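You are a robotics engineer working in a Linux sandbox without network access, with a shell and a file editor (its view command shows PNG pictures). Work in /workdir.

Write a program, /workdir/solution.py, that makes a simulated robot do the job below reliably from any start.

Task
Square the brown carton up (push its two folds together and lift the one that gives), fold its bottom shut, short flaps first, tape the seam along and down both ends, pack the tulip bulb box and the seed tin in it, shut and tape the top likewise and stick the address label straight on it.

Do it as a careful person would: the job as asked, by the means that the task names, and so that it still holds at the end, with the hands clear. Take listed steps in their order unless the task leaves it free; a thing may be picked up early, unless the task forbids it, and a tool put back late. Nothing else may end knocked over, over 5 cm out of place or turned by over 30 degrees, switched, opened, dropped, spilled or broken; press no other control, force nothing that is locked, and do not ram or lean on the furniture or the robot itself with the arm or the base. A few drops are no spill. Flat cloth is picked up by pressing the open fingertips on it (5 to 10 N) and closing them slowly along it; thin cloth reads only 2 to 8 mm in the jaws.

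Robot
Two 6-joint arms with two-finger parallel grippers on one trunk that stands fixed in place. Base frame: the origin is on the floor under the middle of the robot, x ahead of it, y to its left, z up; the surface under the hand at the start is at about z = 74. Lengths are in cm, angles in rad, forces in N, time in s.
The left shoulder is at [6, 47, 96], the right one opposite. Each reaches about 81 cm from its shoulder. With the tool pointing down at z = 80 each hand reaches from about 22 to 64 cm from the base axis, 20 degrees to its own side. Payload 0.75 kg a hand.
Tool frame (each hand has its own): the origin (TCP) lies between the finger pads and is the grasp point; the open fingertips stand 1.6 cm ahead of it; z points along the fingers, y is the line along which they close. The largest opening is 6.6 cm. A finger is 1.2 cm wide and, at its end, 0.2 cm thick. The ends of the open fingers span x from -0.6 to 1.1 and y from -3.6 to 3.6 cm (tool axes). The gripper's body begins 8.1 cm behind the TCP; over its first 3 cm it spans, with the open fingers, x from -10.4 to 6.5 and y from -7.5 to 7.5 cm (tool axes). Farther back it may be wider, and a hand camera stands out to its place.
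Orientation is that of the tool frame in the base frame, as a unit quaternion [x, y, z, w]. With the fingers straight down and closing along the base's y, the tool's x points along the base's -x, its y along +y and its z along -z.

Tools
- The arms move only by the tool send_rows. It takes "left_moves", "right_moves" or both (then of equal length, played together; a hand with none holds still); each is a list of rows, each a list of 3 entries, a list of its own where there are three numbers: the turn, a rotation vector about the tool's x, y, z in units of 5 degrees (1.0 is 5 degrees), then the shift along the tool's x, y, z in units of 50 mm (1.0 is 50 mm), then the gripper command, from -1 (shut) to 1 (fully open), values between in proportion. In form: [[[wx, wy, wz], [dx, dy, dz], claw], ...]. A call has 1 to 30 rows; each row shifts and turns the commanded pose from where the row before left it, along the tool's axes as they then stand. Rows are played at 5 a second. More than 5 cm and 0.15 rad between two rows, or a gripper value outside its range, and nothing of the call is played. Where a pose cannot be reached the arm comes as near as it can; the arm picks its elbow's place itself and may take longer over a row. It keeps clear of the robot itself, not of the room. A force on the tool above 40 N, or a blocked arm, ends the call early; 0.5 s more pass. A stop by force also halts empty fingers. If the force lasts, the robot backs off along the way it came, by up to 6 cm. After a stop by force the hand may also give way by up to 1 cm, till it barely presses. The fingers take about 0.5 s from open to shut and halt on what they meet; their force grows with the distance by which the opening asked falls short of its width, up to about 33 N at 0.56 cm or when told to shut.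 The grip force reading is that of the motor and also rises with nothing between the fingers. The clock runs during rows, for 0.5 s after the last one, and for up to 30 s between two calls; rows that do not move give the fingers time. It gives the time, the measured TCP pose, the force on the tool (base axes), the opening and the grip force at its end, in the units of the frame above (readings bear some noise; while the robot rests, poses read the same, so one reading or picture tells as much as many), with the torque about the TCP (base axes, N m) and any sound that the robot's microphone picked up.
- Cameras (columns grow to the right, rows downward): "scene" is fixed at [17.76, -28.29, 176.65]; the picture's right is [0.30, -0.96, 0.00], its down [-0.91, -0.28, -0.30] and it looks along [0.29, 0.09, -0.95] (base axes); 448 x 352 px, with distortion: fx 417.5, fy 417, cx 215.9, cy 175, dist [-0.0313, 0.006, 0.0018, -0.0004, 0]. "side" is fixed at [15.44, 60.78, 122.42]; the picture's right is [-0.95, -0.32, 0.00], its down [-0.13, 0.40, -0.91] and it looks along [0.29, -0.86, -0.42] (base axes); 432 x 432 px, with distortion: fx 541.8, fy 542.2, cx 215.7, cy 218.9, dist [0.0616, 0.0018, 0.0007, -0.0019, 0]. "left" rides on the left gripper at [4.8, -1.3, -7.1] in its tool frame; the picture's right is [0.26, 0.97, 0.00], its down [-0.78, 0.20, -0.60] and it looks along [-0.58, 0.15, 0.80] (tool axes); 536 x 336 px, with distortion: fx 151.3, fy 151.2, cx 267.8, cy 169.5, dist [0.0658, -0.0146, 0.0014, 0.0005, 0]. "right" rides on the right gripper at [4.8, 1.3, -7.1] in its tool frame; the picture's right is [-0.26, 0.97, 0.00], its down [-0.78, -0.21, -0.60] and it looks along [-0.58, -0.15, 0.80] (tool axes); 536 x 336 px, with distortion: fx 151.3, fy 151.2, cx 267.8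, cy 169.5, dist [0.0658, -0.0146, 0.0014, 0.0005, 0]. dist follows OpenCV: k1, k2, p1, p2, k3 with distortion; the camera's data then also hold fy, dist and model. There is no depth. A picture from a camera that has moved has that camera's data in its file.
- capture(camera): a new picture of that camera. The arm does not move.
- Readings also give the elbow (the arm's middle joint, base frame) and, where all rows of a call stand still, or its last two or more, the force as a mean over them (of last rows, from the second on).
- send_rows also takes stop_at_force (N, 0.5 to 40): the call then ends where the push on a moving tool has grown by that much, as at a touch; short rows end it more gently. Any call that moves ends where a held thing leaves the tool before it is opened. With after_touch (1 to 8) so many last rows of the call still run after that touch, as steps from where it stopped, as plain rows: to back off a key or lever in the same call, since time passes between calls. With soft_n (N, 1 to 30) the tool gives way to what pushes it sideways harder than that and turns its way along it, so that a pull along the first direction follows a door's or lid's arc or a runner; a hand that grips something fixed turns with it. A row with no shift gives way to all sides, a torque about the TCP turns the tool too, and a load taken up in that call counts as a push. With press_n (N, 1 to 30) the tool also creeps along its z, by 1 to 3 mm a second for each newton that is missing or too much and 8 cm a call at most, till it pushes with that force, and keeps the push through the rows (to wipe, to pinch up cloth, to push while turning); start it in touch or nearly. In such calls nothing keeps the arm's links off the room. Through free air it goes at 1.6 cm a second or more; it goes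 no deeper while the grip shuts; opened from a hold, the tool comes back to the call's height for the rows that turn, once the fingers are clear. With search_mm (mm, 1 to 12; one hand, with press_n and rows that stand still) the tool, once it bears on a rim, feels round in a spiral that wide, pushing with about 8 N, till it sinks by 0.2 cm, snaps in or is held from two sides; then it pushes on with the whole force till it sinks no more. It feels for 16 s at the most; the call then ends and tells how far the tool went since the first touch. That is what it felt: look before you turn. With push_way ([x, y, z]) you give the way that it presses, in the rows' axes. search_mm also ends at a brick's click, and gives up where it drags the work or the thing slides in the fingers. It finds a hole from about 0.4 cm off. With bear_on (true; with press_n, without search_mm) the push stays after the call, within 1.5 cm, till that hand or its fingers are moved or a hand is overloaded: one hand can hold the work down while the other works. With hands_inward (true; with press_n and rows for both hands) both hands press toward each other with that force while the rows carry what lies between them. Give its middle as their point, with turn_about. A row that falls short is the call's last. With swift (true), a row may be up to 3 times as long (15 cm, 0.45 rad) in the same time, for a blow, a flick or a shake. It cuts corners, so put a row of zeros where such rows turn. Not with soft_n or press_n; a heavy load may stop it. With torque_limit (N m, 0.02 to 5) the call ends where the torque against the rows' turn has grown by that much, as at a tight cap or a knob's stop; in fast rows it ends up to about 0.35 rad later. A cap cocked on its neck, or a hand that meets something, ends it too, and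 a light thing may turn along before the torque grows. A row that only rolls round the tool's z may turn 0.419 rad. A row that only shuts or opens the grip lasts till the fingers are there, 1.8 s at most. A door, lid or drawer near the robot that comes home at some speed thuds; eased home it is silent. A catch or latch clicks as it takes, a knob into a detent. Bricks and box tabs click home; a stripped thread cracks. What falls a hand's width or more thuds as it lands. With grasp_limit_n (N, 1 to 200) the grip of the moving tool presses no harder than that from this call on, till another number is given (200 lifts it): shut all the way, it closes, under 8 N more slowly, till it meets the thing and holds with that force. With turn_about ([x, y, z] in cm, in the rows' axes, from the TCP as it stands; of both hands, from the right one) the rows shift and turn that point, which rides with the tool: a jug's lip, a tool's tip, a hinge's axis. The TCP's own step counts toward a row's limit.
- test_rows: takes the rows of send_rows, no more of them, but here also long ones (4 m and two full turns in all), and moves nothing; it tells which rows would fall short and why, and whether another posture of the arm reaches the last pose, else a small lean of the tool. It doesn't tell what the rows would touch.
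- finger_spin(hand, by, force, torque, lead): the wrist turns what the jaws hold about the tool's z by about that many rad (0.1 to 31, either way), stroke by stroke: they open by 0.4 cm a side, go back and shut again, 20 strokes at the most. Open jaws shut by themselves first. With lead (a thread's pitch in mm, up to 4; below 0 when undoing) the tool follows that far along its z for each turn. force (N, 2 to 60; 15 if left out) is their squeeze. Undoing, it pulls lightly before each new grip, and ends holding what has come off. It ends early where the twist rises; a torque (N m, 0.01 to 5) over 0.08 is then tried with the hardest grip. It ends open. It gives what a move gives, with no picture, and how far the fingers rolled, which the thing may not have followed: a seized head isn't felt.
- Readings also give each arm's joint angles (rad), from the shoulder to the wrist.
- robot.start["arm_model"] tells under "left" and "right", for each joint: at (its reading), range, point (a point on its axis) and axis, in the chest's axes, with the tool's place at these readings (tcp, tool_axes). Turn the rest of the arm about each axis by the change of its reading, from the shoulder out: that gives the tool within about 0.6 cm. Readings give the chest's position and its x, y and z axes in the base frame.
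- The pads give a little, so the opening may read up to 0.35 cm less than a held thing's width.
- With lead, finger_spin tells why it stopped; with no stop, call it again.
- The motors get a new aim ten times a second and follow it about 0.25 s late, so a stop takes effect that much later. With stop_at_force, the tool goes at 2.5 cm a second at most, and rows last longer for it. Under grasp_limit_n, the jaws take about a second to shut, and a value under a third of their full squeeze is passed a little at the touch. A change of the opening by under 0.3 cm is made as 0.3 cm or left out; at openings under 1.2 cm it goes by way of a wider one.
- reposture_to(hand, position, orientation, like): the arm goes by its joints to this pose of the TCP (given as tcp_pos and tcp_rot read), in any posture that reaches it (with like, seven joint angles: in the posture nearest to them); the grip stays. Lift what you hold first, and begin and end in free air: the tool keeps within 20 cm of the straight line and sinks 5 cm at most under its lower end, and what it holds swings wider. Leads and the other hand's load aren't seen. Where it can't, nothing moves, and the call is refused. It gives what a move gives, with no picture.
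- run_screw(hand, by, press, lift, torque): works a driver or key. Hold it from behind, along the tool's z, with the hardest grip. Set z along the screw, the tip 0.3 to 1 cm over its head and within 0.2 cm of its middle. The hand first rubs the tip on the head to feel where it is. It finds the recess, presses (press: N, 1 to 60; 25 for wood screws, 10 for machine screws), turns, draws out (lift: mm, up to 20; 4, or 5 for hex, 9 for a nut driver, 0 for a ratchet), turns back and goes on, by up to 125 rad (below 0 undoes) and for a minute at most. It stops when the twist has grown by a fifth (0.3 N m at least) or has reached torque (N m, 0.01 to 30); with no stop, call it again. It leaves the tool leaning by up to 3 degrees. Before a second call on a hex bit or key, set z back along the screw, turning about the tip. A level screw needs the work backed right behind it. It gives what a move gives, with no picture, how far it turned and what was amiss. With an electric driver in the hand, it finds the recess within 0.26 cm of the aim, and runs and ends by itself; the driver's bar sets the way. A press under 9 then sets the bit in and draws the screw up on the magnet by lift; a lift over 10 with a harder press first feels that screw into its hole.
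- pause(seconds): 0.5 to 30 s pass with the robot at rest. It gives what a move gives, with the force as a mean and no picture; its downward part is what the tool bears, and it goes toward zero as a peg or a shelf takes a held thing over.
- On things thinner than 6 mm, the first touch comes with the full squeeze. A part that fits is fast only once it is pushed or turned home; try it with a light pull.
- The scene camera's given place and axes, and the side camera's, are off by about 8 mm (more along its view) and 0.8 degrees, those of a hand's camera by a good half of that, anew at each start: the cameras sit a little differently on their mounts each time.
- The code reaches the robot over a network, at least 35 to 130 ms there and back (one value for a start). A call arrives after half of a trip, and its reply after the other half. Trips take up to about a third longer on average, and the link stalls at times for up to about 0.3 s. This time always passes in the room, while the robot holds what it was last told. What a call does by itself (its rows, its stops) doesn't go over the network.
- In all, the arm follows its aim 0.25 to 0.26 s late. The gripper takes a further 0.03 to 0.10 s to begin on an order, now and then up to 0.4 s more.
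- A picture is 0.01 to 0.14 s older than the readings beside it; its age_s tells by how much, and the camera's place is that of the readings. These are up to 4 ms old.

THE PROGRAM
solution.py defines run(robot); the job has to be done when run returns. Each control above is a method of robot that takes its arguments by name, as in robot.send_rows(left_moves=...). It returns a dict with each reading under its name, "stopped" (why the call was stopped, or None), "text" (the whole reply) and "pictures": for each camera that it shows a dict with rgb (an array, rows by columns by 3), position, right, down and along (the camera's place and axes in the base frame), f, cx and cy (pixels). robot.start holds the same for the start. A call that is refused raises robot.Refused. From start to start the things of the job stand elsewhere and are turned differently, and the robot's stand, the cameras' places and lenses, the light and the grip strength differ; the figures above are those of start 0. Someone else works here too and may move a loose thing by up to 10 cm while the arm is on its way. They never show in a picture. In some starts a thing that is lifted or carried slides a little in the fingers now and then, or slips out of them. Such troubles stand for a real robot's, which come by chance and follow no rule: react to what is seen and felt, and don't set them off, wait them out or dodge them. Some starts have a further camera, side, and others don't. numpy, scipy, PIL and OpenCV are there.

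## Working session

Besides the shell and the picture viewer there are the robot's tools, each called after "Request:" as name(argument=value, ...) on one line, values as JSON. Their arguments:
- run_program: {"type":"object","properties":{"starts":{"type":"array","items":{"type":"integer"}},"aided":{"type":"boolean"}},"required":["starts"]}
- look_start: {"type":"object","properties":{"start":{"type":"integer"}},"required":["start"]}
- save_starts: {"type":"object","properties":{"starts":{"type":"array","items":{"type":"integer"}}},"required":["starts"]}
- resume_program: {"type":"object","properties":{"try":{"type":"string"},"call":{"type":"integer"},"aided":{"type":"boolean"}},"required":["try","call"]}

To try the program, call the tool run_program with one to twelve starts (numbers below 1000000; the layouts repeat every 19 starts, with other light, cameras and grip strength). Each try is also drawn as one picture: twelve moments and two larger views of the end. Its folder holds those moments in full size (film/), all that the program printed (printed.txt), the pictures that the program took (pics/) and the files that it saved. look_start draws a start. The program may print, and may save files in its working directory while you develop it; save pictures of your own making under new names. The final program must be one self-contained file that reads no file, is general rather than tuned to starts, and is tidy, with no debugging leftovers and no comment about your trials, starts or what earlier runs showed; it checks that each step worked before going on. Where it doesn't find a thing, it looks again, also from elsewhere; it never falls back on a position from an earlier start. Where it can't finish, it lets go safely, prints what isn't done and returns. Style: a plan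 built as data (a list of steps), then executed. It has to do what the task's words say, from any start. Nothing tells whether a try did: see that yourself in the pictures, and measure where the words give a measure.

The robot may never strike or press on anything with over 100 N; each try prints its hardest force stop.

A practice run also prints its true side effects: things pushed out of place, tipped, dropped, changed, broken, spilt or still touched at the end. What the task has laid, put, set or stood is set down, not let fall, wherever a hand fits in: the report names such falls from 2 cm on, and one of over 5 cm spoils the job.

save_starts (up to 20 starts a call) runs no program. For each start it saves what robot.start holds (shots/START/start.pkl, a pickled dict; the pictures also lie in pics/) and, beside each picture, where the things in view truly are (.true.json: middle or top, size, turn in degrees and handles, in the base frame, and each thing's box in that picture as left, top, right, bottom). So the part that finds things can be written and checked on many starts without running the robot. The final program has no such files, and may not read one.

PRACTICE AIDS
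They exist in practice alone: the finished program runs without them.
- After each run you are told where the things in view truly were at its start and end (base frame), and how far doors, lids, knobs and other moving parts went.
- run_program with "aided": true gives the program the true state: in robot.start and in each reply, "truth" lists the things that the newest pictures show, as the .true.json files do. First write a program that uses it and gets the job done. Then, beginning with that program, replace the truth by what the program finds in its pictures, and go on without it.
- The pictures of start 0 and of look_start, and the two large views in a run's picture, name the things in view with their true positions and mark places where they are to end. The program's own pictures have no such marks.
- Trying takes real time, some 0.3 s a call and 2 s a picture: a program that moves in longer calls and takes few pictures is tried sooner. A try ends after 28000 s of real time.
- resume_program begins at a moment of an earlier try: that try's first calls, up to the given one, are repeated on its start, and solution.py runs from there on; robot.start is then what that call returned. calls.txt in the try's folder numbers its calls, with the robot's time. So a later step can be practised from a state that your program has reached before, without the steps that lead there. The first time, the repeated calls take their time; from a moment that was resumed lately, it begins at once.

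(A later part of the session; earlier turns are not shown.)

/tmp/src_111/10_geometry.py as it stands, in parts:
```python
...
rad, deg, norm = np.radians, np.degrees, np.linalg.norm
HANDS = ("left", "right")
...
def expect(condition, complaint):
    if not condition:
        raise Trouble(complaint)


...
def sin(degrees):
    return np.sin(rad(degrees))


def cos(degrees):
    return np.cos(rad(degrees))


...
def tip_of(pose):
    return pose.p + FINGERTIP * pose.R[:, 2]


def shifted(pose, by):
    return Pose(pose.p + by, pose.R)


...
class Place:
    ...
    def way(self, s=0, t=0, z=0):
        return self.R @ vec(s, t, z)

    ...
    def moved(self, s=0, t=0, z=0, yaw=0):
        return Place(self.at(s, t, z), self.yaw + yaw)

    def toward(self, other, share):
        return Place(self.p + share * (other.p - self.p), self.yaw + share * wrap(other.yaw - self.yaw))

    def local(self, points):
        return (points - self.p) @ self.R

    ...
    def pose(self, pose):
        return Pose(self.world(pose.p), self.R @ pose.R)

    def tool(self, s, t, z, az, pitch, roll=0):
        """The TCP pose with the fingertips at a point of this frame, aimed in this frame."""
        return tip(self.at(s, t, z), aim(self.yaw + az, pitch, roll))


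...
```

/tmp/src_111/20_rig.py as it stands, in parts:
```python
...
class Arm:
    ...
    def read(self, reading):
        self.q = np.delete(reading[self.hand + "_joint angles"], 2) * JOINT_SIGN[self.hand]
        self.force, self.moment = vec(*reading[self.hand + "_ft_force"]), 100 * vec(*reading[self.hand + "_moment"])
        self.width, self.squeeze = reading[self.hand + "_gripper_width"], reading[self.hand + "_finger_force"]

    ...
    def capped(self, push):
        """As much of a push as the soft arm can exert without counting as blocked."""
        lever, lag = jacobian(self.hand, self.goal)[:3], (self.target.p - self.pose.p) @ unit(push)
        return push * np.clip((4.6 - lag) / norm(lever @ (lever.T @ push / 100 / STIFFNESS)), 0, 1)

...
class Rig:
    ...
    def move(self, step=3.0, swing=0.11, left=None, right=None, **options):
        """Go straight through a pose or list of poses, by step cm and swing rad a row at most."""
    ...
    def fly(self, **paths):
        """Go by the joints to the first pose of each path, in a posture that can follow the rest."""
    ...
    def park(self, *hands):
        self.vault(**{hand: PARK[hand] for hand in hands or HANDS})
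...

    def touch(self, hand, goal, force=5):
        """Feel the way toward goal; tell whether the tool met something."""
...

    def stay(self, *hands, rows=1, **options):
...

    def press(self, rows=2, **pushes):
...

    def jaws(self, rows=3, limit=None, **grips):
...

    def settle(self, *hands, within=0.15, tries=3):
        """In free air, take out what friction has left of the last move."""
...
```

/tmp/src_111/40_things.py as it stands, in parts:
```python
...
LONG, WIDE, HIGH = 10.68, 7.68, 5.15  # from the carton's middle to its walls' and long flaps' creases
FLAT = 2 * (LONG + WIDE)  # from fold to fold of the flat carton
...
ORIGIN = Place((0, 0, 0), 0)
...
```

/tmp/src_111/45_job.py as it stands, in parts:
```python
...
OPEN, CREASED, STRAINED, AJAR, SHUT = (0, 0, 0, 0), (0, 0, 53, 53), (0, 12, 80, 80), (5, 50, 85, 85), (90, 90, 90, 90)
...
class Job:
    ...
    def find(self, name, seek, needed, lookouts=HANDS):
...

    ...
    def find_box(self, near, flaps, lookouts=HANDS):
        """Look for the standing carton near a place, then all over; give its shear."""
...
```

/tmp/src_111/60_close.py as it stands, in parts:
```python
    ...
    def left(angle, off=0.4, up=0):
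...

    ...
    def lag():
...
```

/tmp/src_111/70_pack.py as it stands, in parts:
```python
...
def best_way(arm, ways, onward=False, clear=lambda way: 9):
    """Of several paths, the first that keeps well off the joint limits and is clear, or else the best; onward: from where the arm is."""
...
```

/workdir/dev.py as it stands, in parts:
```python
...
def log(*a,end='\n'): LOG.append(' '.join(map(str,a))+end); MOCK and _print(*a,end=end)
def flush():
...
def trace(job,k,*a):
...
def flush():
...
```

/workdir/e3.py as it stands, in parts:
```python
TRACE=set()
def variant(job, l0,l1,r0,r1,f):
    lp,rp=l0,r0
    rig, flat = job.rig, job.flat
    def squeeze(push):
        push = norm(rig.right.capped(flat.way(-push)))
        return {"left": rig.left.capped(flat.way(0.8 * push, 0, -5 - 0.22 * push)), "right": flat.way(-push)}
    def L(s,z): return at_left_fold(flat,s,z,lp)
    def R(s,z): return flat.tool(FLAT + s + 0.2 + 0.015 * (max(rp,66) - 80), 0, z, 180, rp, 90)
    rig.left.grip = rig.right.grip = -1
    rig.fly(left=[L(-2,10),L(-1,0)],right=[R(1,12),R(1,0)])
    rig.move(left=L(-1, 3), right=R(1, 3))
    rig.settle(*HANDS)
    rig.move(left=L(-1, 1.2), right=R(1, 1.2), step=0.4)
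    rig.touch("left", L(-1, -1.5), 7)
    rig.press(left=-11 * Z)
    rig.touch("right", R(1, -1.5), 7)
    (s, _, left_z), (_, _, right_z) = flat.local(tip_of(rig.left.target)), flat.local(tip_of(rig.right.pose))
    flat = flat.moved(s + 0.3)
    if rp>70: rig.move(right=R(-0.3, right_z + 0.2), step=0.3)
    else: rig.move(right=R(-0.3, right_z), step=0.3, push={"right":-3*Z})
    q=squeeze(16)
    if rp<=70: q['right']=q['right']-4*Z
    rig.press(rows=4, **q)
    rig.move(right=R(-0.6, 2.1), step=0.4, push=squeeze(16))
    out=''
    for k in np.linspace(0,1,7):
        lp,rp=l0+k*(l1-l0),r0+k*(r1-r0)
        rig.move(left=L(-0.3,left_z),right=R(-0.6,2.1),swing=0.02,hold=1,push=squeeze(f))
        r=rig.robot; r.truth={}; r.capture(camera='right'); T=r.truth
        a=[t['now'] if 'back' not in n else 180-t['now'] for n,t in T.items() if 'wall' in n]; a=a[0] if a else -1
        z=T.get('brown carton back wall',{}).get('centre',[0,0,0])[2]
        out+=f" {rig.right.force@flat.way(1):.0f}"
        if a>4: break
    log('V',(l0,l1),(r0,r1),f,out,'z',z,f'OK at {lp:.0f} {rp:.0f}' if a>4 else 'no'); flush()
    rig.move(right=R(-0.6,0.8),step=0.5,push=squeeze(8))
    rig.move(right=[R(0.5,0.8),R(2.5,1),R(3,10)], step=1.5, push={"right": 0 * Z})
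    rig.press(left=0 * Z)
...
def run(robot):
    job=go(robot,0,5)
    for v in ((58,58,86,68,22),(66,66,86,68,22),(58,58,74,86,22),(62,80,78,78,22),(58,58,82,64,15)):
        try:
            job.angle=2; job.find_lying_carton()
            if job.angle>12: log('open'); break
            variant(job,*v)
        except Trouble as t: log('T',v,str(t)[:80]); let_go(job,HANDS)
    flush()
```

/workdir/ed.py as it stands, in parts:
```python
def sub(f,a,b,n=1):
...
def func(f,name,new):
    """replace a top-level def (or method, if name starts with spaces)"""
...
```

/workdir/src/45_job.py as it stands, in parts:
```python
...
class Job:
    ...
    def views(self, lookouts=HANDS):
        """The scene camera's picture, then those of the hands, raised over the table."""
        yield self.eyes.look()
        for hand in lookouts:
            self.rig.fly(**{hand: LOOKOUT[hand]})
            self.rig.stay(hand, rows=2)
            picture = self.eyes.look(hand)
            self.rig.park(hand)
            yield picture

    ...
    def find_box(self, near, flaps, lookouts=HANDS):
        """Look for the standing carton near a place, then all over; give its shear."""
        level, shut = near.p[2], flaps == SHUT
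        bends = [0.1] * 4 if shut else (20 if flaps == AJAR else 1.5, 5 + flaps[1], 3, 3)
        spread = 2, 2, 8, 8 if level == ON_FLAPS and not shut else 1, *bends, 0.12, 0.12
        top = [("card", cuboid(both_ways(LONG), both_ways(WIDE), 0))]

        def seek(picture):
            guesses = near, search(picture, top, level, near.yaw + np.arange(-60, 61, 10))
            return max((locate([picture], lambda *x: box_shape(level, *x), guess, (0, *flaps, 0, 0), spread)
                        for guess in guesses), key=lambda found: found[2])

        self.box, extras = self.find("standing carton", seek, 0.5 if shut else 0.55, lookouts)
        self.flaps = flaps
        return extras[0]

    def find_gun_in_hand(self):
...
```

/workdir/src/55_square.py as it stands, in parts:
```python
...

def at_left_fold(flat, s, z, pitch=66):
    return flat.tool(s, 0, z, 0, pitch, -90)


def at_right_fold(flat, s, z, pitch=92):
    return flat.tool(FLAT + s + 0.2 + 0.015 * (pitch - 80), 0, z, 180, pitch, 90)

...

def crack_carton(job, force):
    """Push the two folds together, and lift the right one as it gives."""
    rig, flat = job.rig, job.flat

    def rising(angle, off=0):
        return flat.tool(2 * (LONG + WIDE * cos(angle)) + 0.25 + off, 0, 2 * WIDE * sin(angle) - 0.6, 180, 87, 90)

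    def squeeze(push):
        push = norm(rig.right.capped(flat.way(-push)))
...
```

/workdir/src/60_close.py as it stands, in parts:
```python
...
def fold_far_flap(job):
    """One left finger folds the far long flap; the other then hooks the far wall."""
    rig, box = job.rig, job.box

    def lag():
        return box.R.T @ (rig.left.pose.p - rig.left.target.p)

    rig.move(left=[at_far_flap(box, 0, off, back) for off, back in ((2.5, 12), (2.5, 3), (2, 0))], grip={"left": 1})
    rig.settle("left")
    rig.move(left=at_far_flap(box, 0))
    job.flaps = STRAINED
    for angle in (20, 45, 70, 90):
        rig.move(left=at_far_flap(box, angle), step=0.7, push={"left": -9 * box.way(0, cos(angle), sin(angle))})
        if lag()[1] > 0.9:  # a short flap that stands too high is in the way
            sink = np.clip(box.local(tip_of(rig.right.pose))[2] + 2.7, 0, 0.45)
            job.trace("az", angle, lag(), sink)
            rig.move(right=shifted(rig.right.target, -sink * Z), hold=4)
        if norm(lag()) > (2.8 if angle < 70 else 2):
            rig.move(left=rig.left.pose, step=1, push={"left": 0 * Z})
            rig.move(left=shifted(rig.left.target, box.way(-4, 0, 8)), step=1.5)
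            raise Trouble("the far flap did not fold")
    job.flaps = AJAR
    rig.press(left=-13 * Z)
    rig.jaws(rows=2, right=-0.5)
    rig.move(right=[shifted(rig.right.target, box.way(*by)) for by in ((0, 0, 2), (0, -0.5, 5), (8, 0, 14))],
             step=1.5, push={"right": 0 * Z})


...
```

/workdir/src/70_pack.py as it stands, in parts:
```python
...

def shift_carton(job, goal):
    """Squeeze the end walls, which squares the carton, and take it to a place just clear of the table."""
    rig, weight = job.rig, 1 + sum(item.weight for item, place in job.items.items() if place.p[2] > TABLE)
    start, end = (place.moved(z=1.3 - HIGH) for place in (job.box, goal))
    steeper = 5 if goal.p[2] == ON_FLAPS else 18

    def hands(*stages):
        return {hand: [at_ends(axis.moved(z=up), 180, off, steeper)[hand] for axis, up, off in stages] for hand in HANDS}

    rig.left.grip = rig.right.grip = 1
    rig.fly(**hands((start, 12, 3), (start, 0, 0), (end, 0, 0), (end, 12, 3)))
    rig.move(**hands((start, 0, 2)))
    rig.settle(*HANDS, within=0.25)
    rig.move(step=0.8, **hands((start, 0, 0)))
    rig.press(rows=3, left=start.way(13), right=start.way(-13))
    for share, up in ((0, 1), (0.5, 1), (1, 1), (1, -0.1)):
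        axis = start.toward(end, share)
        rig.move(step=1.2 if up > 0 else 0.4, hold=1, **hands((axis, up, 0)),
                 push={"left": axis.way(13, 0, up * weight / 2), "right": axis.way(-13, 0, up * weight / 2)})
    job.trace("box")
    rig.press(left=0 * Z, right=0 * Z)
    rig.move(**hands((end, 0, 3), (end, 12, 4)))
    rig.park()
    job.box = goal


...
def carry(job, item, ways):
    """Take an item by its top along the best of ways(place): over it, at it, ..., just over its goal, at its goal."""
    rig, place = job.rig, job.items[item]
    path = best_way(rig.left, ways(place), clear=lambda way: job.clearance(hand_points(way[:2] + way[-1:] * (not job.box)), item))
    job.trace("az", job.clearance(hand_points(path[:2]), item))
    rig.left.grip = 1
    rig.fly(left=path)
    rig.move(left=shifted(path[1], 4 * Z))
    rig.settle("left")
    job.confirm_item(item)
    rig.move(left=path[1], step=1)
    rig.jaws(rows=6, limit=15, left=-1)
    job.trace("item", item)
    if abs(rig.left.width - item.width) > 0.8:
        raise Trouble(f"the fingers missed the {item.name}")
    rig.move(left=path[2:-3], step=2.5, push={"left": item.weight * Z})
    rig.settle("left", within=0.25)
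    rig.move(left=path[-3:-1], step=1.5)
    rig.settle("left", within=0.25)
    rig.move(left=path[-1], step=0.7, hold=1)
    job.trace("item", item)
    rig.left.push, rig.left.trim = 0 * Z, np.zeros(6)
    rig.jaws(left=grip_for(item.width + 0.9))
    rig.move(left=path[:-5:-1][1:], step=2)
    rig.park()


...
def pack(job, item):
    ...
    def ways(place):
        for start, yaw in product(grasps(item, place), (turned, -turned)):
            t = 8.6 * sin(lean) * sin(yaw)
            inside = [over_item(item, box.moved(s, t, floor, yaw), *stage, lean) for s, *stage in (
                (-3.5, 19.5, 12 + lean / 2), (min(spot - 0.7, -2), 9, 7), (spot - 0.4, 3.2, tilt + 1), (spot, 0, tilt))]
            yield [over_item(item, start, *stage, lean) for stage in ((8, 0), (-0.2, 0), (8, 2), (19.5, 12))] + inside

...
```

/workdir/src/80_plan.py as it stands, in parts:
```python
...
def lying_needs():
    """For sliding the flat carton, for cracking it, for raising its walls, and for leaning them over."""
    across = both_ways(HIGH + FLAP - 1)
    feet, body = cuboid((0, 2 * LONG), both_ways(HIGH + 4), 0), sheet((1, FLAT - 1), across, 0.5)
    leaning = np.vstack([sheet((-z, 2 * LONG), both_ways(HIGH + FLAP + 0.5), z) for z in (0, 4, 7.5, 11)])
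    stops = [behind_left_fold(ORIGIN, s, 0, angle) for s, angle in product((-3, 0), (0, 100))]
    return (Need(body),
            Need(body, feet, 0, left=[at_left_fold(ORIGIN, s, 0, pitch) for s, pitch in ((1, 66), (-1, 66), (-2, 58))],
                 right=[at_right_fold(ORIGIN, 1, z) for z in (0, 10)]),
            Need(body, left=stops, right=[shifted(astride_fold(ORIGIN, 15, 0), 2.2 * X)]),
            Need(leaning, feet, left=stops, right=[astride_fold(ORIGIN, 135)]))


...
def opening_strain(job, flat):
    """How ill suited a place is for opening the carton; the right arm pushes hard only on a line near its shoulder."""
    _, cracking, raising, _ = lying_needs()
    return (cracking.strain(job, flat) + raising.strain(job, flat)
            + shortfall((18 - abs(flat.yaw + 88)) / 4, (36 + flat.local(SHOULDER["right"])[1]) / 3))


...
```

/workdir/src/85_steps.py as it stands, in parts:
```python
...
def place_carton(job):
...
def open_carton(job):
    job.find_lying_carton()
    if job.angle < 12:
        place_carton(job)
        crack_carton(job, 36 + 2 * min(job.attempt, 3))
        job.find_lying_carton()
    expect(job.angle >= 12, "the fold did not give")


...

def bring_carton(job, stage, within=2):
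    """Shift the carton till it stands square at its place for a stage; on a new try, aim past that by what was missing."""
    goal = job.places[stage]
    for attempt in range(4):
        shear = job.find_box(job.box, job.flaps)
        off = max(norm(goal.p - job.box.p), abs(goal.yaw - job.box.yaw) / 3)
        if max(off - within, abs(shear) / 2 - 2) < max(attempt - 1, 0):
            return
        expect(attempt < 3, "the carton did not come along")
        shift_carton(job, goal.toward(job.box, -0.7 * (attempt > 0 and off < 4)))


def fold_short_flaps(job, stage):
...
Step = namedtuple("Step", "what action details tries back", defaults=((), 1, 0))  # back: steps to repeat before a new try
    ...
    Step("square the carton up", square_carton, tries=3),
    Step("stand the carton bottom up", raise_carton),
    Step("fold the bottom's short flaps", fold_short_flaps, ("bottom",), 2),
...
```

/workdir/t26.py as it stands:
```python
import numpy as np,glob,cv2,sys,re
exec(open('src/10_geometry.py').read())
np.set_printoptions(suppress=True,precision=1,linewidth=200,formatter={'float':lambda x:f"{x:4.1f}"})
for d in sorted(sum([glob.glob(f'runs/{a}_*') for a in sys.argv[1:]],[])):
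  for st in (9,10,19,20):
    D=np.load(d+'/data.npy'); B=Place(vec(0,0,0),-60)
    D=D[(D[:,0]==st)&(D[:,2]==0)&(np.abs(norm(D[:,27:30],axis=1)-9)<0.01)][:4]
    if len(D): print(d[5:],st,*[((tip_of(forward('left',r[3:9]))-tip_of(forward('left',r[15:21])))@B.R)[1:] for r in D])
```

```bash
cd /workdir && python3 - <<'E'
s=open('e3.py').read()
a=s.index("    for k in np.linspace"); b=s.index("        r=rig.robot; r.truth")
s=s[:a]+'''    for f in (16,21,26,31,36):
        rig.press(rows=3, **squeeze(f))
'''+s[b:]
s=s.replace("def variant(job, l0,l1,r0,r1,f):\n    lp,rp=l0,r0\n","def variant(job, lp,rp,h):\n").replace("right_z + 0.2","right_z + h").replace("rp>70","rp>60").replace("rp<=70","rp<=60")
a=s.index("    log('V'"); b=s.index("\n",a)
s=s[:a]+"    log('V',lp,rp,h,out,'z',z,'OK' if a>4 else 'no'); flush()"+s[b:]
a=s.index("    for v in"); b=s.index("\n",a)
s=s[:a]+"    for v in ((58,76,0.2),(58,71,0.2),(58,76,0.35),(58,71,0.35),(58,66,0.35),(53,74,0.3),(63,74,0.3),(58,76,0.05),(58,81,0.2),(58,71,0.5)):"+s[b:]
s=s.replace("            variant(job","            place_carton(job); variant(job").replace("job.angle=2; ","job.angle=2; job.attempt=3; ")
open('e3.py','w').write(s)
E
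python3 mk.py e3.py 15 2>&1 | tail -12 | cut -c1-200; python3 t25.py 113_start54 4 lr 2>&1 | head -3; grep -B3 -A3 "passed its limit" runs/113_start54/log.txt | cut -c1-260
```

```text
15 calls 276 rows 2161 15s {'4. r gun': -0.5, '4. l feeder': 0.5}
Traceback (most recent call last):
  File "/workdir/t25.py", line 8, in <module>
    x,y,a=map(float,re.findall(r"see standing carton \((.*?)\)",log[0])[-1].split(',')); B=Place(vec(x,y,91.8 if st<14 else 84.7),a)
T (58, 58, 86, 68, 22) stopped in row 4 (left hand): the force on the tool passed its limit at 40 N (th
   see lying carton (40.5,-3.9,-90) [0.8] m=0.99 #144 |  front err [-0.1  0.1] -0.0
  [ 153 ["stopped in row 10 (left hand): the force on the tool changed by as much as was asked; the commanded pose now lies on the row's line, as far along as the tool got"] ]
  [ 156 ["stopped in row 9 (right hand): the force on the tool changed by as much as was asked; the commanded pose now lies on the row's line, as far along as the tool got"] ]
```

Request:
run_program(starts=[53,54,56,57], aided=true)

```text
start 53: the program ran to its end; ended at 663 s after 453 calls; force stops 0; side effects: none; picture: runs/114_start53/film.png
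truly, at the start (base frame, cm): brown carton middle [41.8, -11.2, 74.2], turned -109.0 degrees; tulip bulb box middle [43.5, 11.7, 77.5], turned 92.0 degrees; brown carton inside top [37.6, -9.8, 81.8], turned -109.0 degrees; seed tin middle [30.1, 19.5, 77.7], turned -98.0 degrees; address label middle [59.4, 8.2, 81.5], turned -101.0 degrees; brown carton front bottom flap middle [33.4, -8.4, 74.2], turned to 0.0 degrees (shut 90.0, open 0.0); brown carton left bottom flap middle [34.8, -5.6, 74.8], turned to 0.0 degrees (shut 90.0, open 0.0); brown carton back bottom flap middle [28.6, -22.5, 75.1], turned to 0.0 degrees (shut 90.0, open 0.0); brown carton left wall middle [42.8, -8.4, 74.8], turned to 2.0 degrees (shut 90.0, open 0.0); brown carton back wall middle [37.0, -25.4, 75.1], turned to 178.0 degrees (shut 90.0, open 0.0); brown carton right bottom flap middle [27.9, -25.5, 74.4], turned to -0.0 degrees (shut 90.0, open 0.0); brown carton left top flap middle [50.8, -11.2, 74.8], turned to 0.0 degrees (shut 90.0, open 0.0); brown carton front top flap middle [50.2, -14.1, 74.2], turned to 0.0 degrees (shut 90.0, open 0.0); brown carton back top flap middle [45.4, -28.3, 75.1], turned to 0.0 degrees (shut 90.0, open 0.0); label feeder middle [61.9, 7.7, 77.7], turned -101.0 degrees; red tape gun middle [44.5, -49.0, 76.9], turned -6.0 degrees
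truly, at the end (base frame, cm): brown carton middle [40.8, -10.8, 74.2], turned -109.0 degrees; tulip bulb box middle [52.3, 31.6, 77.5], turned 92.0 degrees; brown carton inside top [36.6, -9.4, 81.8], turned -109.0 degrees; seed tin middle [30.1, 30.0, 77.7], turned -97.0 degrees; address label middle [59.4, 8.2, 81.5], turned -101.0 degrees; red tape gun middle [44.5, -49.0, 76.9], turned -6.0 degrees
truly, parts that move: brown carton front bottom flap turns from 90 (shut) to 0 (open) degrees: 0 at the start, -0.1 to 0.4 on the way, 0 at the end; brown carton left bottom flap turns from 90 (shut) to 0 (open) degrees: 0 at the start, 0 to 0.4 on the way, 0.3 at the end; brown carton back bottom flap turns from 90 (shut) to 0 (open) degrees: 0 at the start, 0 to 0.3 on the way, 0.3 at the end; brown carton left wall turns from 90 (shut) to 0 (open) degrees: 2 at the start, 2 to 11.8 on the way, 2 at the end; brown carton back wall turns from 90 (shut) to 0 (open) degrees: 178 at the start, 168.2 to 178 on the way, 178 at the end; brown carton right bottom flap turns from 90 (shut) to 0 (open) degrees: -0 at the start, -0 to 0.3 on the way, -0 at the end; brown carton left top flap turns from 90 (shut) to 0 (open) degrees: 0 at the start, -0.9 to 0 on the way, 0 at the end; brown carton front top flap turns from 90 (shut) to 0 (open) degrees: 0 at the start, 0 to 0.8 on the way, 0.2 at the end

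start 54: the program ran to its end; ended at 632 s after 439 calls; force stops 0; side effects: none; picture: runs/114_start54/film.png
truly, at the start (base frame, cm): tulip bulb box middle [45.8, 0.5, 77.5], turned 90.0 degrees; brown carton inside top [40.5, -17.0, 81.8], turned -90.0 degrees; seed tin middle [51.2, 18.5, 77.7], turned 121.0 degrees; address label middle [59.0, 6.5, 81.5], turned -90.0 degrees; brown carton back bottom flap middle [36.1, -32.0, 75.1], turned to 0.0 degrees (shut 90.0, open 0.0); brown carton back wall middle [45.0, -32.0, 75.1], turned to 178.0 degrees (shut 90.0, open 0.0); brown carton right bottom flap middle [36.5, -35.0, 74.4], turned to -0.0 degrees (shut 90.0, open 0.0); brown carton front bottom flap middle [36.1, -17.0, 74.2], turned to 0.0 degrees (shut 90.0, open 0.0); brown carton left bottom flap middle [36.5, -14.0, 74.8], turned to 0.0 degrees (shut 90.0, open 0.0); brown carton right wall middle [45.0, -35.0, 74.4], turned to 2.0 degrees (shut 90.0, open 0.0); brown carton left wall middle [45.0, -14.0, 74.8], turned to 2.0 degrees (shut 90.0, open 0.0); brown carton back top flap middle [53.9, -32.0, 75.1], turned to 0.0 degrees (shut 90.0, open 0.0); brown carton right top flap middle [53.5, -35.0, 74.4], turned to -0.0 degrees (shut 90.0, open 0.0); brown carton front top flap middle [53.9, -17.0, 74.2], turned to 0.0 degrees (shut 90.0, open 0.0); brown carton left top flap middle [53.5, -14.0, 74.8], turned to 0.0 degrees (shut 90.0, open 0.0); label feeder middle [61.6, 6.5, 77.7], turned -90.0 degrees
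truly, at the end (base frame, cm): brown carton middle [37.7, -18.8, 74.2], turned -76.0 degrees; tulip bulb box middle [58.0, 26.2, 77.5], turned 121.0 degrees; brown carton inside top [33.4, -19.8, 81.8], turned -76.0 degrees; seed tin middle [51.2, 18.5, 77.7], turned 121.0 degrees; address label middle [59.0, 6.5, 81.5], turned -90.0 degrees; brown carton right bottom flap middle [33.9, -38.3, 74.4], turned to 0.2 degrees (shut 90.0, open 0.0); brown carton back bottom flap middle [32.8, -35.5, 75.1], turned to 0.1 degrees (shut 90.0, open 0.0)
truly, parts that move: brown carton back bottom flap turns from 90 (shut) to 0 (open) degrees: 0 at the start, 0 to 0.2 on the way, 0.1 at the end; brown carton back wall turns from 90 (shut) to 0 (open) degrees: 178 at the start, 170.3 to 178 on the way, 178 at the end; brown carton right bottom flap turns from 90 (shut) to 0 (open) degrees: -0 at the start, -0 to 0.2 on the way, 0.2 at the end; brown carton front bottom flap turns from 90 (shut) to 0 (open) degrees: 0 at the start, 0 to 0.2 on the way, 0.1 at the end; brown carton left bottom flap turns from 90 (shut) to 0 (open) degrees: 0 at the start, 0 to 0.3 on the way, 0.3 at the end; brown carton right wall turns from 90 (shut) to 0 (open) degrees: 2 at the start, 2 to 9.7 on the way, 2 at the end; brown carton left wall turns from 90 (shut) to 0 (open) degrees: 2 at the start, 2 to 9.7 on the way, 2 at the end; brown carton back top flap turns from 90 (shut) to 0 (open) degrees: 0 at the start, -0.2 to 0.1 on the way, 0.1 at the end

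start 56: the program ran to its end; ended at 647 s after 454 calls; force stops 0; side effects: none; picture: runs/114_start56/film.png
truly, at the start (base frame, cm): brown carton middle [45.6, -13.8, 74.2], turned -91.0 degrees; tulip bulb box middle [32.2, 11.3, 77.5], turned 59.0 degrees; brown carton inside top [41.2, -13.7, 81.8], turned -91.0 degrees; seed tin middle [40.0, 24.0, 77.7], turned -132.0 degrees; address label middle [56.7, 6.3, 81.5], turned -70.0 degrees; brown carton left bottom flap middle [37.2, -10.6, 74.8], turned to 0.0 degrees (shut 90.0, open 0.0); brown carton front bottom flap middle [36.7, -13.6, 74.2], turned to 0.0 degrees (shut 90.0, open 0.0); brown carton left wall middle [45.7, -10.8, 74.8], turned to 2.0 degrees (shut 90.0, open 0.0); brown carton back bottom flap middle [36.4, -28.6, 75.1], turned to 0.0 degrees (shut 90.0, open 0.0); brown carton right bottom flap middle [36.8, -31.6, 74.4], turned to -0.0 degrees (shut 90.0, open 0.0); brown carton back wall middle [45.3, -28.8, 75.1], turned to 178.0 degrees (shut 90.0, open 0.0); brown carton left top flap middle [54.2, -11.0, 74.8], turned to 0.0 degrees (shut 90.0, open 0.0); brown carton front top flap middle [54.5, -14.0, 74.2], turned to 0.0 degrees (shut 90.0, open 0.0); brown carton back top flap middle [54.2, -29.0, 75.1], turned to 0.0 degrees (shut 90.0, open 0.0); label feeder middle [59.2, 7.2, 77.7], turned -70.0 degrees
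truly, at the end (base frame, cm): brown carton middle [33.4, -14.5, 74.2], turned -82.0 degrees; tulip bulb box middle [53.5, 24.2, 77.5], turned 59.0 degrees; brown carton inside top [29.0, -15.1, 81.8], turned -82.0 degrees; seed tin middle [40.0, 24.0, 77.7], turned -132.0 degrees; address label middle [56.7, 6.3, 81.5], turned -70.0 degrees; brown carton right bottom flap middle [27.4, -33.4, 74.4], turned to -0.0 degrees (shut 90.0, open 0.0); brown carton back bottom flap middle [26.6, -30.5, 75.1], turned to 0.4 degrees (shut 90.0, open 0.0)
truly, parts that move: brown carton left bottom flap turns from 90 (shut) to 0 (open) degrees: 0 at the start, -0.2 to 0.3 on the way, 0.1 at the end; brown carton front bottom flap turns from 90 (shut) to 0 (open) degrees: 0 at the start, 0 to 0.5 on the way, 0.2 at the end; brown carton left wall turns from 90 (shut) to 0 (open) degrees: 2 at the start, 2 to 10.9 on the way, 2 at the end; brown carton back bottom flap turns from 90 (shut) to 0 (open) degrees: 0 at the start, 0 to 0.4 on the way, 0.4 at the end; brown carton right bottom flap turns from 90 (shut) to 0 (open) degrees: -0 at the start, -0.1 to 0.2 on the way, -0 at the end; brown carton back wall turns from 90 (shut) to 0 (open) degrees: 178 at the start, 169.1 to 178 on the way, 178 at the end; brown carton left top flap turns from 90 (shut) to 0 (open) degrees: 0 at the start, -0.9 to 0.3 on the way, -0.2 at the end; brown carton front top flap turns from 90 (shut) to 0 (open) degrees: 0 at the start, 0 to 0.8 on the way, 0.3 at the end

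start 57: the program ran to its end; ended at 736 s after 488 calls; force stops 0; side effects: none; picture: runs/114_start57/film.png
truly, at the start (base frame, cm): brown carton middle [43.0, -22.6, 74.2], turned -95.0 degrees; tulip bulb box middle [40.0, 0.1, 77.5], turned 1.0 degrees; brown carton inside top [38.6, -22.2, 81.8], turned -95.0 degrees; seed tin middle [44.1, 11.4, 77.7], turned -57.0 degrees; address label middle [60.1, -1.1, 81.5], turned -90.0 degrees; brown carton back wall middle [41.8, -37.5, 75.1], turned to 178.0 degrees (shut 90.0, open 0.0); brown carton back bottom flap middle [33.0, -36.8, 75.1], turned to 0.0 degrees (shut 90.0, open 0.0); brown carton right wall middle [41.6, -40.5, 74.4], turned to 2.0 degrees (shut 90.0, open 0.0); brown carton right bottom flap middle [33.1, -39.8, 74.4], turned to -0.0 degrees (shut 90.0, open 0.0); brown carton back top flap middle [50.7, -38.2, 75.1], turned to 0.0 degrees (shut 90.0, open 0.0); brown carton right top flap middle [50.0, -41.2, 74.4], turned to -0.0 degrees (shut 90.0, open 0.0); brown carton front bottom flap middle [34.2, -21.8, 74.2], turned to 0.0 degrees (shut 90.0, open 0.0); brown carton left wall middle [43.3, -19.6, 74.8], turned to 2.0 degrees (shut 90.0, open 0.0); brown carton left bottom flap middle [34.8, -18.9, 74.8], turned to 0.0 degrees (shut 90.0, open 0.0); brown carton front top flap middle [51.9, -23.3, 74.2], turned to 0.0 degrees (shut 90.0, open 0.0); brown carton left top flap middle [51.7, -20.2, 74.8], turned to 0.0 degrees (shut 90.0, open 0.0)
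truly, at the end (base frame, cm): brown carton middle [40.1, -19.1, 74.2], turned -104.0 degrees; tulip bulb box middle [50.2, 25.8, 77.5], turned 0.0 degrees; brown carton inside top [35.8, -18.0, 81.8], turned -104.0 degrees; seed tin middle [52.3, 17.1, 77.7], turned -57.0 degrees; address label middle [60.1, -1.1, 81.5], turned -90.0 degrees; brown carton right bottom flap middle [27.6, -34.5, 74.4], turned to 0.1 degrees (shut 90.0, open 0.0); brown carton back bottom flap middle [27.9, -31.5, 75.1], turned to 0.2 degrees (shut 90.0, open 0.0); brown carton right wall middle [35.8, -36.6, 74.4], turned to 2.0 degrees (shut 90.0, open 0.0)
truly, parts that move: brown carton back wall turns from 90 (shut) to 0 (open) degrees: 178 at the start, 170.6 to 178 on the way, 178 at the end; brown carton back bottom flap turns from 90 (shut) to 0 (open) degrees: 0 at the start, 0 to 0.2 on the way, 0.2 at the end; brown carton right wall turns from 90 (shut) to 0 (open) degrees: 2 at the start, 2 to 9.4 on the way, 2 at the end; brown carton right bottom flap turns from 90 (shut) to 0 (open) degrees: -0 at the start, -0 to 0.2 on the way, 0.1 at the end; brown carton back top flap turns from 90 (shut) to 0 (open) degrees: 0 at the start, 0 to 0.2 on the way, 0.2 at the end; brown carton right top flap turns from 90 (shut) to 0 (open) degrees: -0 at the start, -0 to 0.4 on the way, 0.2 at the end; brown carton front bottom flap turns from 90 (shut) to 0 (open) degrees: 0 at the start, 0 to 0.4 on the way, 0.2 at the end; brown carton left wall turns from 90 (shut) to 0 (open) degrees: 2 at the start, 2 to 9.4 on the way, 2 at the end
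```

```bash
cd /workdir && for d in runs/114_*; do grep -E "^(V|T) |open$" $d/log.txt | cut -c1-80 | sed "s/$/ ${d#runs/114_start}/"; done | sort -k3,3 -k4,4 -k2,2
```

```text
V 58 66 0.35  11 z 76.7 OK 57
V 58 66 0.35  12 15 z 77.0 OK 54
V 58 66 0.35  13 z 76.8 OK 56
T (58, 66, 0.35) the flat carton did not come along 53
V 58 71 0.2  11 15 19 21 z 77.6 OK 53
V 58 71 0.2  11 z 76.8 OK 57
V 58 71 0.2  11 z 77.1 OK 54
V 58 71 0.2  12 16 19 23 26 z 77.0 no 56
V 58 71 0.35  0 -1 1 1 0 z 75.1 no 57
V 58 71 0.35  11 18 z 77.1 OK 56
V 58 71 0.35  11 z 76.9 OK 54
V 58 71 0.35  12 z 77.3 OK 53
V 58 71 0.5  1 -0 -0 1 -0 z 75.0 no 54
V 58 71 0.5  11 15 19 z 76.9 OK 56
T (58, 71, 0.5) the flat carton did not come along 53
T (58, 71, 0.5) the flat carton did not come along 57
V 53 74 0.3  12 z 76.8 OK 57
V 53 74 0.3  12 z 77.0 OK 54
V 53 74 0.3  12 z 77.2 OK 53
V 53 74 0.3  12 z 77.3 OK 56
V 63 74 0.3  11 15 z 76.9 OK 57
V 63 74 0.3  11 15 z 77.1 OK 54
V 63 74 0.3  12 16 21 23 25 z 77.4 OK 56
V 63 74 0.3  12 z 77.3 OK 53
V 58 76 0.05  11 16 18 19 20 z 77.0 no 54
V 58 76 0.05  11 18 21 23 29 z 77.0 no 56
V 58 76 0.05  12 16 20 19 21 z 76.9 no 57
V 58 76 0.05  13 17 20 22 26 z 76.9 no 53
V 58 76 0.2  11 14 z 77.0 OK 57
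V 58 76 0.2  11 z 77.0 OK 54
V 58 76 0.2  12 15 17 19 20 z 77.1 no 53
V 58 76 0.2  12 16 22 25 28 z 76.9 no 56
V 58 76 0.35  10 z 76.8 OK 57
V 58 76 0.35  11 z 76.7 OK 56
V 58 76 0.35  12 z 76.9 OK 54
V 58 76 0.35  15 z 77.3 OK 53
V 58 81 0.2  12 14 18 19 22 z 77.0 no 54
V 58 81 0.2  12 15 z 77.0 OK 56
V 58 81 0.2  12 16 18 18 19 z 76.9 no 57
V 58 81 0.2  14 17 21 19 19 z 77.1 no 53
```

```bash
cd /workdir && python3 - <<'E'
from ed import *
sub('55','''def at_left_fold(flat, s, z, pitch=66):
    return flat.tool(s, 0, z, 0, pitch, -90)


def at_right_fold(flat, s, z, pitch=92):
    return flat.tool(FLAT + s + 0.2 + 0.015 * (pitch - 80), 0, z, 180, pitch, 90)''','''def at_left_fold(flat, s, z, pitch=55):
    return flat.tool(s, 0, z, 0, pitch, -90)


def at_right_fold(flat, s, z):
    return flat.tool(FLAT + s + 0.1, 0, z, 180, 74, 90)''')
func('55','crack_carton','''def crack_carton(job, force, height):
    """Push the two folds together, the right fingertip at the height of its crease, and lift that fold as it gives."""
    rig, flat = job.rig, job.flat

    def rising(angle, off=0):
        return flat.tool(2 * (LONG + WIDE * cos(angle)) + 0.2 + off, 0, 2 * WIDE * sin(angle) - 0.6,
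                         180, np.interp(angle, (15, 50), (74, 87)), 90)

    def squeeze(push):
        push = norm(rig.right.capped(flat.way(-push)))
        return {"left": rig.left.capped(flat.way(0.8 * push, 0, -5 - 0.22 * push)), "right": flat.way(-push)}

    def span():
        return norm(tip_of(rig.right.pose) - tip_of(rig.left.pose))

    def rise(angles, push):
        rig.move(left=[at_left_fold(flat, -0.3, left_z, np.interp(a, (15, 35), (55, 58))) for a in angles],
                 right=[rising(a) for a in angles], step=1, push=squeeze(push))
        job.trace("hands")

    job.angle = 22
    rig.left.grip = rig.right.grip = -1
    rig.fly(left=[at_left_fold(flat, *stage) for stage in ((-2, 10, 60), (-1, 0), (-1, 0, 58))],
            right=[at_right_fold(flat, 1, 12), at_right_fold(flat, 1, 0), rising(70)])
    rig.move(left=at_left_fold(flat, -1, 3), right=at_right_fold(flat, 1, 3))
    rig.settle(*HANDS)
    rig.move(left=at_left_fold(flat, -1, 1.2), right=at_right_fold(flat, 1, 1.2), step=0.4)
    rig.touch("left", at_left_fold(flat, -1, -1.5), 7)
    rig.press(left=-11 * Z)
    rig.touch("right", at_right_fold(flat, 1, -1.5), 7)
    (s, _, left_z), (_, _, right_z) = flat.local(tip_of(rig.left.target)), flat.local(tip_of(rig.right.pose))
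    flat = flat.moved(s + 0.3)
    rig.move(right=at_right_fold(flat, -0.3, right_z + height), step=0.3)
    rig.press(rows=4, **squeeze(16))
    job.trace("hands")
    opened = span() - 0.9
    rig.move(right=at_right_fold(flat, -0.6, 2.1), step=0.4)
    back = [at_right_fold(flat, -0.6, 3), at_right_fold(flat, 2, 3)]
    if span() > opened:  # else a fingertip has slid off its fold
        rig.press(rows=4, **squeeze(force))
        rig.stay("right", rows=2)
        rise(range(15, 36, 5), 12)
        back = [rising(20), rising(8), rising(8, 3)]
        if span() < opened:
            rise(range(40, 71, 5), 6)
            back = [rising(55), rising(40), rising(35, 3)]
    rig.move(right=[*back, shifted(back[-1], 8 * Z)], step=1.5, push={"right": 0 * Z})
    rig.press(left=0 * Z)
    rig.move(left=[at_left_fold(flat, -1.8, 1, 58), at_left_fold(flat, -2.5, 10, 60)], step=1.5)
    rig.park()
''')
sub('85','crack_carton(job, 36 + 2 * min(job.attempt, 3))','crack_carton(job, 24 + 3 * min(job.attempt, 3), (0.32, 0.38, 0.26, 0.45)[job.attempt % 4])')
sub('80','for s, pitch in ((1, 66), (-1, 66), (-2, 58))','for s, pitch in ((1, 55), (-2, 55))')
sub('80','left=[at_left_fold(ORIGIN, s, 0, pitch) for s, pitch in ((1, 55), (-2, 55))]','left=[at_left_fold(ORIGIN, s, 0) for s in (1, -2)]')
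sub('80','(36 + flat.local','(40 + flat.local')
# raising: retry
sub('85','Step("stand the carton bottom up", raise_carton),','Step("stand the carton bottom up", raise_carton, tries=3),')
# shifting an open carton
sub('60','''def shift_carton(job, goal):
    """Squeeze the end walls, which squares the carton, and take it to a place just clear of the table."""''','''def tow_carton(job, goal):
    """Take the carton along by its near flap; till its bottom is taped, a squeeze would fold it up."""
    rig, start = job.rig, job.box
    stages = (0, 10), (0, 2), (0, 2.8), (0.5, 2.8), (1, 2.8), (1, 1.9), (1, 10)
    path = best_way(rig.right, ([start.toward(goal, share).tool(0, -WIDE, z, 90, pitch, roll) for share, z in stages]
                                for pitch, roll in product((88, 75), (-90, 90))))
    rig.right.grip = 0.4
    rig.fly(right=path)
    rig.settle("right")
    rig.move(right=path[1], step=1.5)
    rig.jaws(rows=6, limit=200, right=-1)
    rig.move(right=path[2:-1], step=1, swing=0.05, hold=1)
    job.trace("box")
    rig.jaws(right=0)
    rig.move(right=path[-1])
    rig.park()
    job.box = goal


def shift_carton(job, goal):
    """Squeeze the end walls and take the carton to a place, just clear of the table."""''')
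func('85','bring_carton','''def bring_carton(job, stage, within=2):
    """Shift the carton till it stands at its place for a stage; on a new try, aim past that by what was missing."""
    goal = job.places[stage]
    shift = tow_carton if stage == "bottom" and job.flaps != SHUT else shift_carton
    for attempt in range(4):
        job.find_box(job.box, job.flaps)
        off = max(norm(goal.p - job.box.p), abs(goal.yaw - job.box.yaw) / 3)
        if off < within + max(attempt - 1, 0):
            return
        expect(attempt < 3, "the carton did not come along")
        shift(job, goal.toward(job.box, -0.7 * (attempt > 0 and off < 4)))
''')
sub('45','''        """Look for the standing carton near a place, then all over; give its shear."""''','''        """Look for the standing carton near a place, then all over."""''')
sub('45','''        self.box, extras = self.find("standing carton", seek, 0.5 if shut else 0.55, lookouts)
        self.flaps = flaps
        return extras[0]
''','''        self.box, _ = self.find("standing carton", seek, 0.5 if shut else 0.55, lookouts)
        self.flaps = flaps
''')
sub('60','if norm(lag()) > (2.8 if angle < 70 else 2):','if norm(lag()) > (2.8 if angle < 70 else 2) or lag()[2] < -1:')
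sub('45','''        for hand in lookouts:
            self.rig.fly''','''        for hand in lookouts:
            self.rig.arms[hand].grip = 1
            self.rig.fly''')
# tin
sub('70','(spot - 0.4, 3.2, tilt + 1)','(spot, 3.2, tilt)')
sub('70','''    rig.move(left=path[-3:-1], step=1.5)
    rig.settle("left", within=0.25)
    rig.move(left=path[-1], step=0.7, hold=1)
    job.trace("item", item)
''','''    rig.move(left=path[-3], step=1.5)
    for by in ((0, 0), (0.7, 0), (0.3, 0.8), (0.3, -0.8), (-0.7, 0)):  # a little aside where it comes to bear too high
        above, down = (shifted(pose, job.places["packing"].way(*by)) for pose in path[-2:])
        rig.move(left=above, step=1.5)
        rig.settle("left", within=0.25)
        rig.move(left=down, step=0.7, hold=1)
        job.trace("item", item)
        if rig.left.pose.p[2] < down.p[2] + 1:
            break
''')
E
python3 t26.py 111 | cut -c1-160; sed -n '/^def search/,/^def locate/p;/^def locate/,$p' src/35_fit.py; sed -n '/^def drum/,/^$/p' src/*.py; grep -n "gun_side\|gun_shape" *.py src/*.py | grep -v "^solution\|^t[0-9]\|^e_" | cut -c1-150
```

```text
111_start20 9 [-0.3 -0.6] [ 0.1 -0.2] [-0.8 -0.5] [-0.0  0.2]
111_start20 19 [-0.5 -0.2] [-0.4 -0.2] [-0.5 -0.1] [ 0.4  0.5]
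111_start36 9 [-0.2 -0.3] [-1.2 -1.1] [ 0.0 -1.6] [ 0.2 -1.7]
111_start43 9 [-0.7 -0.1] [-0.5  0.2] [ 0.8  0.4] [ 1.8  1.0]
111_start43 19 [-0.6 -0.2] [-0.4 -0.1] [-0.3 -0.1] [ 0.1  0.2]
111_start45 9 [ 0.3 -0.4] [ 0.1 -0.2] [-0.9 -0.4] [-0.1  0.3]
111_start45 19 [-0.5 -0.6] [ 0.2  0.1] [ 0.2 -0.1] [ 0.1  0.3]
111_start47 9 [-0.4 -0.6] [ 0.2 -0.0] [-0.3 -0.2] [-0.1  0.3]
111_start47 19 [-0.3 -0.4] [-0.1 -0.1] [-0.9 -0.2] [-0.1  0.3]
111_start48 9 [-0.8 -0.2] [-0.3  0.3] [ 0.4  0.3] [ 1.6  0.9]
111_start48 19 [-0.5 -0.1] [-0.5 -0.1] [-0.5  0.0] [ 0.3  0.7]
111_start49 9 [ 0.0 -0.4] [ 1.0 -0.1] [ 2.5  1.9] [-1.6 -0.8]
111_start49 19 [-0.2 -0.4] [-0.1 -0.2] [-0.7 -0.3] [-0.0  0.1]
111_start53 9 [-0.6 -0.2] [ 0.0  0.3] [ 0.1  0.3] [ 1.0  0.7]
111_start53 19 [-0.1 -0.1] [ 0.1  0.0] [ 0.2  0.3] [ 0.6  0.6]
111_start54 9 [-0.6 -0.4] [ 0.1  0.1] [-0.0 -0.1] [ 0.6  0.3]
111_start54 19 [-0.4 -0.1] [-0.1 -0.1] [-0.7 -0.0] [ 0.1  0.4]
def search(picture, shape, z, yaws, barred=lambda points: False):
    """The place where a top view is most like the shape."""
    cell = 0.5
    half = int(max(norm(corners[:, :2], axis=1).max() for _, corners in shape) / cell) + 5
    views = [picture.sample(picture.shades[shade], floor_grid(z + corners[:, 2].max(), cell)) for shade, corners in shape]
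    grid, found = floor_grid(z, cell), []
    penalty = 9.0 * barred(grid)
    for yaw in yaws:
        likeness = -penalty
        for (_, corners), view in zip(shape, views):
            inside = np.zeros((2 * half + 1,) * 2, np.uint8)
            outline = half - (corners @ turn(Z, yaw).T)[:, 1::-1] / cell
            cv2.fillConvexPoly(inside, cv2.convexHull(outline.round().astype(np.int32)), 1)
            ring = morph(inside, cv2.MORPH_DILATE, 4) & (inside == 0)
            likeness = likeness + cv2.filter2D(view, -1, inside / inside.sum() - ring / ring.sum())
        found.append((likeness.max(), Place(grid.reshape(-1, 3)[likeness.argmax()], yaw)))
    return max(found, key=lambda f: f[0])[1]


def rim(picture, corners):
    """Weights of the corners that give points round a part's silhouette, and the outward way at each."""
    local = (corners - picture.p) @ picture.R
    hull = cv2.convexHull((local[:, :2] / np.maximum(local[:, 2:], 0.1)).astype(np.float32), returnPoints=False)[:, 0]
    weights, sides, pick = [], [], np.eye(len(corners))
    for a, b in zip(hull, np.roll(hull, -1)):
        across = np.cross(corners[b] - corners[a], unit(corners[a] - picture.p))
        count = int(norm(across) / 0.7 + 0.6)
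        weights += [pick[a] + (i + 0.5) / count * (pick[b] - pick[a]) for i in range(count)]
        sides += [corners[b] - corners[a]] * count
    points = np.reshape(weights, (-1, len(corners))) @ corners
    along = picture.pixel(points + 0.01 * np.reshape(sides, (-1, 3))) - picture.pixel(points)
    return np.reshape(weights, (-1, len(corners))), along[:, ::-1] * (1, -1) / norm(along, axis=1, keepdims=True).clip(1e-9)


def edges(picture, model, x, steps, reach):
    """How far (cm) the pictured edges lie outside the model's, where they show, and how that changes with x."""
    parts, variants = model(x), [model(x + step) for step in np.diag(steps)]
    hulls = [cv2.convexHull(picture.pixel(corners).astype(np.float32)) for _, corners in parts]
    found = []
    for i, (shade, corners) in enumerate(parts):
        weights, outward = rim(picture, corners)
        pixels = picture.pixel(weights @ corners)
        scale = norm(picture.pixel(weights @ corners + 0.1 * picture.R[:, 0]) - pixels, axis=1).clip(1e-3) / 0.1
        line = pixels[:, None] + np.linspace(-reach, reach, 15)[:, None] * (outward * scale[:, None])[:, None]
        profile, grey = (cv2.remap(picture.shades[kind], *np.moveaxis(line.clip(-9, 2000).astype(np.float32), -1, 0),
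                                   cv2.INTER_LINEAR, borderValue=np.nan) for kind in (shade, "grey"))
        inner, outer = np.nan_to_num(profile[:, :2].mean(1)), np.nan_to_num(profile[:, -2:].mean(1))
        screened = picture.covered | (picture.ground(pixels, STAND_TOP)[:, 0] < STAND_FRONT + reach + 0.5)
        hidden = np.isnan(profile).any(1) | (grey[:, -2:].mean(1) > 0) & screened & (shade != "paper")
        offsets = reach * (2 * np.nan_to_num(profile.mean(1)) - inner - outer) / np.maximum(inner - outer, 0.1)
        slopes = np.column_stack([((picture.pixel(weights @ variant[i][1]) - pixels) * outward).sum(1) / scale
                                  for variant in variants])
        alike = [hull for j, hull in enumerate(hulls) if j != i and parts[j][0] == shade]
        free = [all(cv2.pointPolygonTest(hull, beyond, False) < 0 for hull in alike)
                for beyond in (pixels + 0.6 * outward * scale[:, None]).tolist()]
        found.append([values[free] for values in (offsets, slopes, (inner - outer > 0.9) & ~hidden, hidden)])
    return [np.concatenate(part) for part in zip(*found)]


def fit(pictures, model, start, spread, reaches=(2.4, 2.4, 1.5, 1.5, 0.9, 0.9, 0.7)):
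    """The numbers x that make model(x) match the pictures, and the share of its open edges that then do."""
    spread, change = vec(*spread), np.zeros(len(start))
    for reach in reaches:
        found = [edges(picture, model, start + change * spread, 0.02 * spread, reach) for picture in pictures]
        offset, slope, shown, hidden = map(np.concatenate, zip(*found))
        slope, step = slope / 0.02, 0 * change
        for _ in range(3):
            weight = shown / ((0.25 * reach) ** 2 + (offset - slope @ step) ** 2) / 3
            step = np.linalg.solve((slope.T * weight) @ slope + np.eye(len(step)), (slope.T * weight) @ offset - change)
        change = change + step
    matched = shown & (np.abs(offset - slope @ step) < 0.3)
    return start + change * spread, matched.sum() / max((~hidden).sum(), 0.5 * len(hidden))


def locate(pictures, shape, guess, extras=(), spread=(3, 3, 10)):
def locate(pictures, shape, guess, extras=(), spread=(3, 3, 10)):
    """Fit a shape that stands level near a place; extras are further numbers that the shape takes."""
    def model(x):
        place = Place((*x[:2], guess.p[2]), x[2])
        return [(shade, place.world(corners)) for shade, corners in shape(*x[3:])]

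    x, match = fit(pictures, model, vec(*guess.p[:2], guess.yaw, *extras), spread)
    return Place((*x[:2], guess.p[2]), x[2]), x[3:], match
def drum(s, t, z, radius):
    return np.vstack([cuboid(s + radius * cos(angle), t + radius * sin(angle), z) for angle in range(0, 360, 15)])

src/40_things.py:69:def gun_shape(side=1):
src/45_job.py:28:        self.gun_side = 1  # -1 where the gun has fallen on its other side
src/45_job.py:92:            found = [(locate([picture], lambda: gun_shape(side), search(picture, gun_shape(side)[:2], GUN_LEVEL, ALL_ROUND)), side)
src/45_job.py:96:        self.gun, (self.gun_side,) = self.find("tape gun", seek, 0.5, ["right"])
src/45_job.py:160:        shape = gun_shape() + [("card", cuboid((21, 24.3), (-2.2, -2), (-2.4, 2.4)))]
src/65_tape.py:8:    facing, outward = gun.yaw + 90 - 90 * job.gun_side, azimuth(home.p - SHOULDER["right"])
src/65_tape.py:20:        noses = [pose.p + far * (job.gun_side * cos(dip) * np.cross(pose.R[:, 1], Z) - sin(dip) * Z)
src/85_steps.py:142:        return job.gun_side > 0 and norm(job.gun.at(9) - home.at(9)) < 4 and abs(wrap(job.gun.yaw - home.yaw)) < 25Traceback (most recent call last):
  File "<stdin>", line 71, in <module>
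  File "/workdir/ed.py", line 4, in sub
    s=open(f).read(); assert a in s,(f,a); open(f,'w').write(s.replace(a,b) if n==0 else s.replace(a,b,n))
                             ^^^^^^
AssertionError: ('/workdir/src/60_close.py', 'def shift_carton(job, goal):\n    """Squeeze the end walls, which squares the carton, and take it to a place just clear of the table."""')
```

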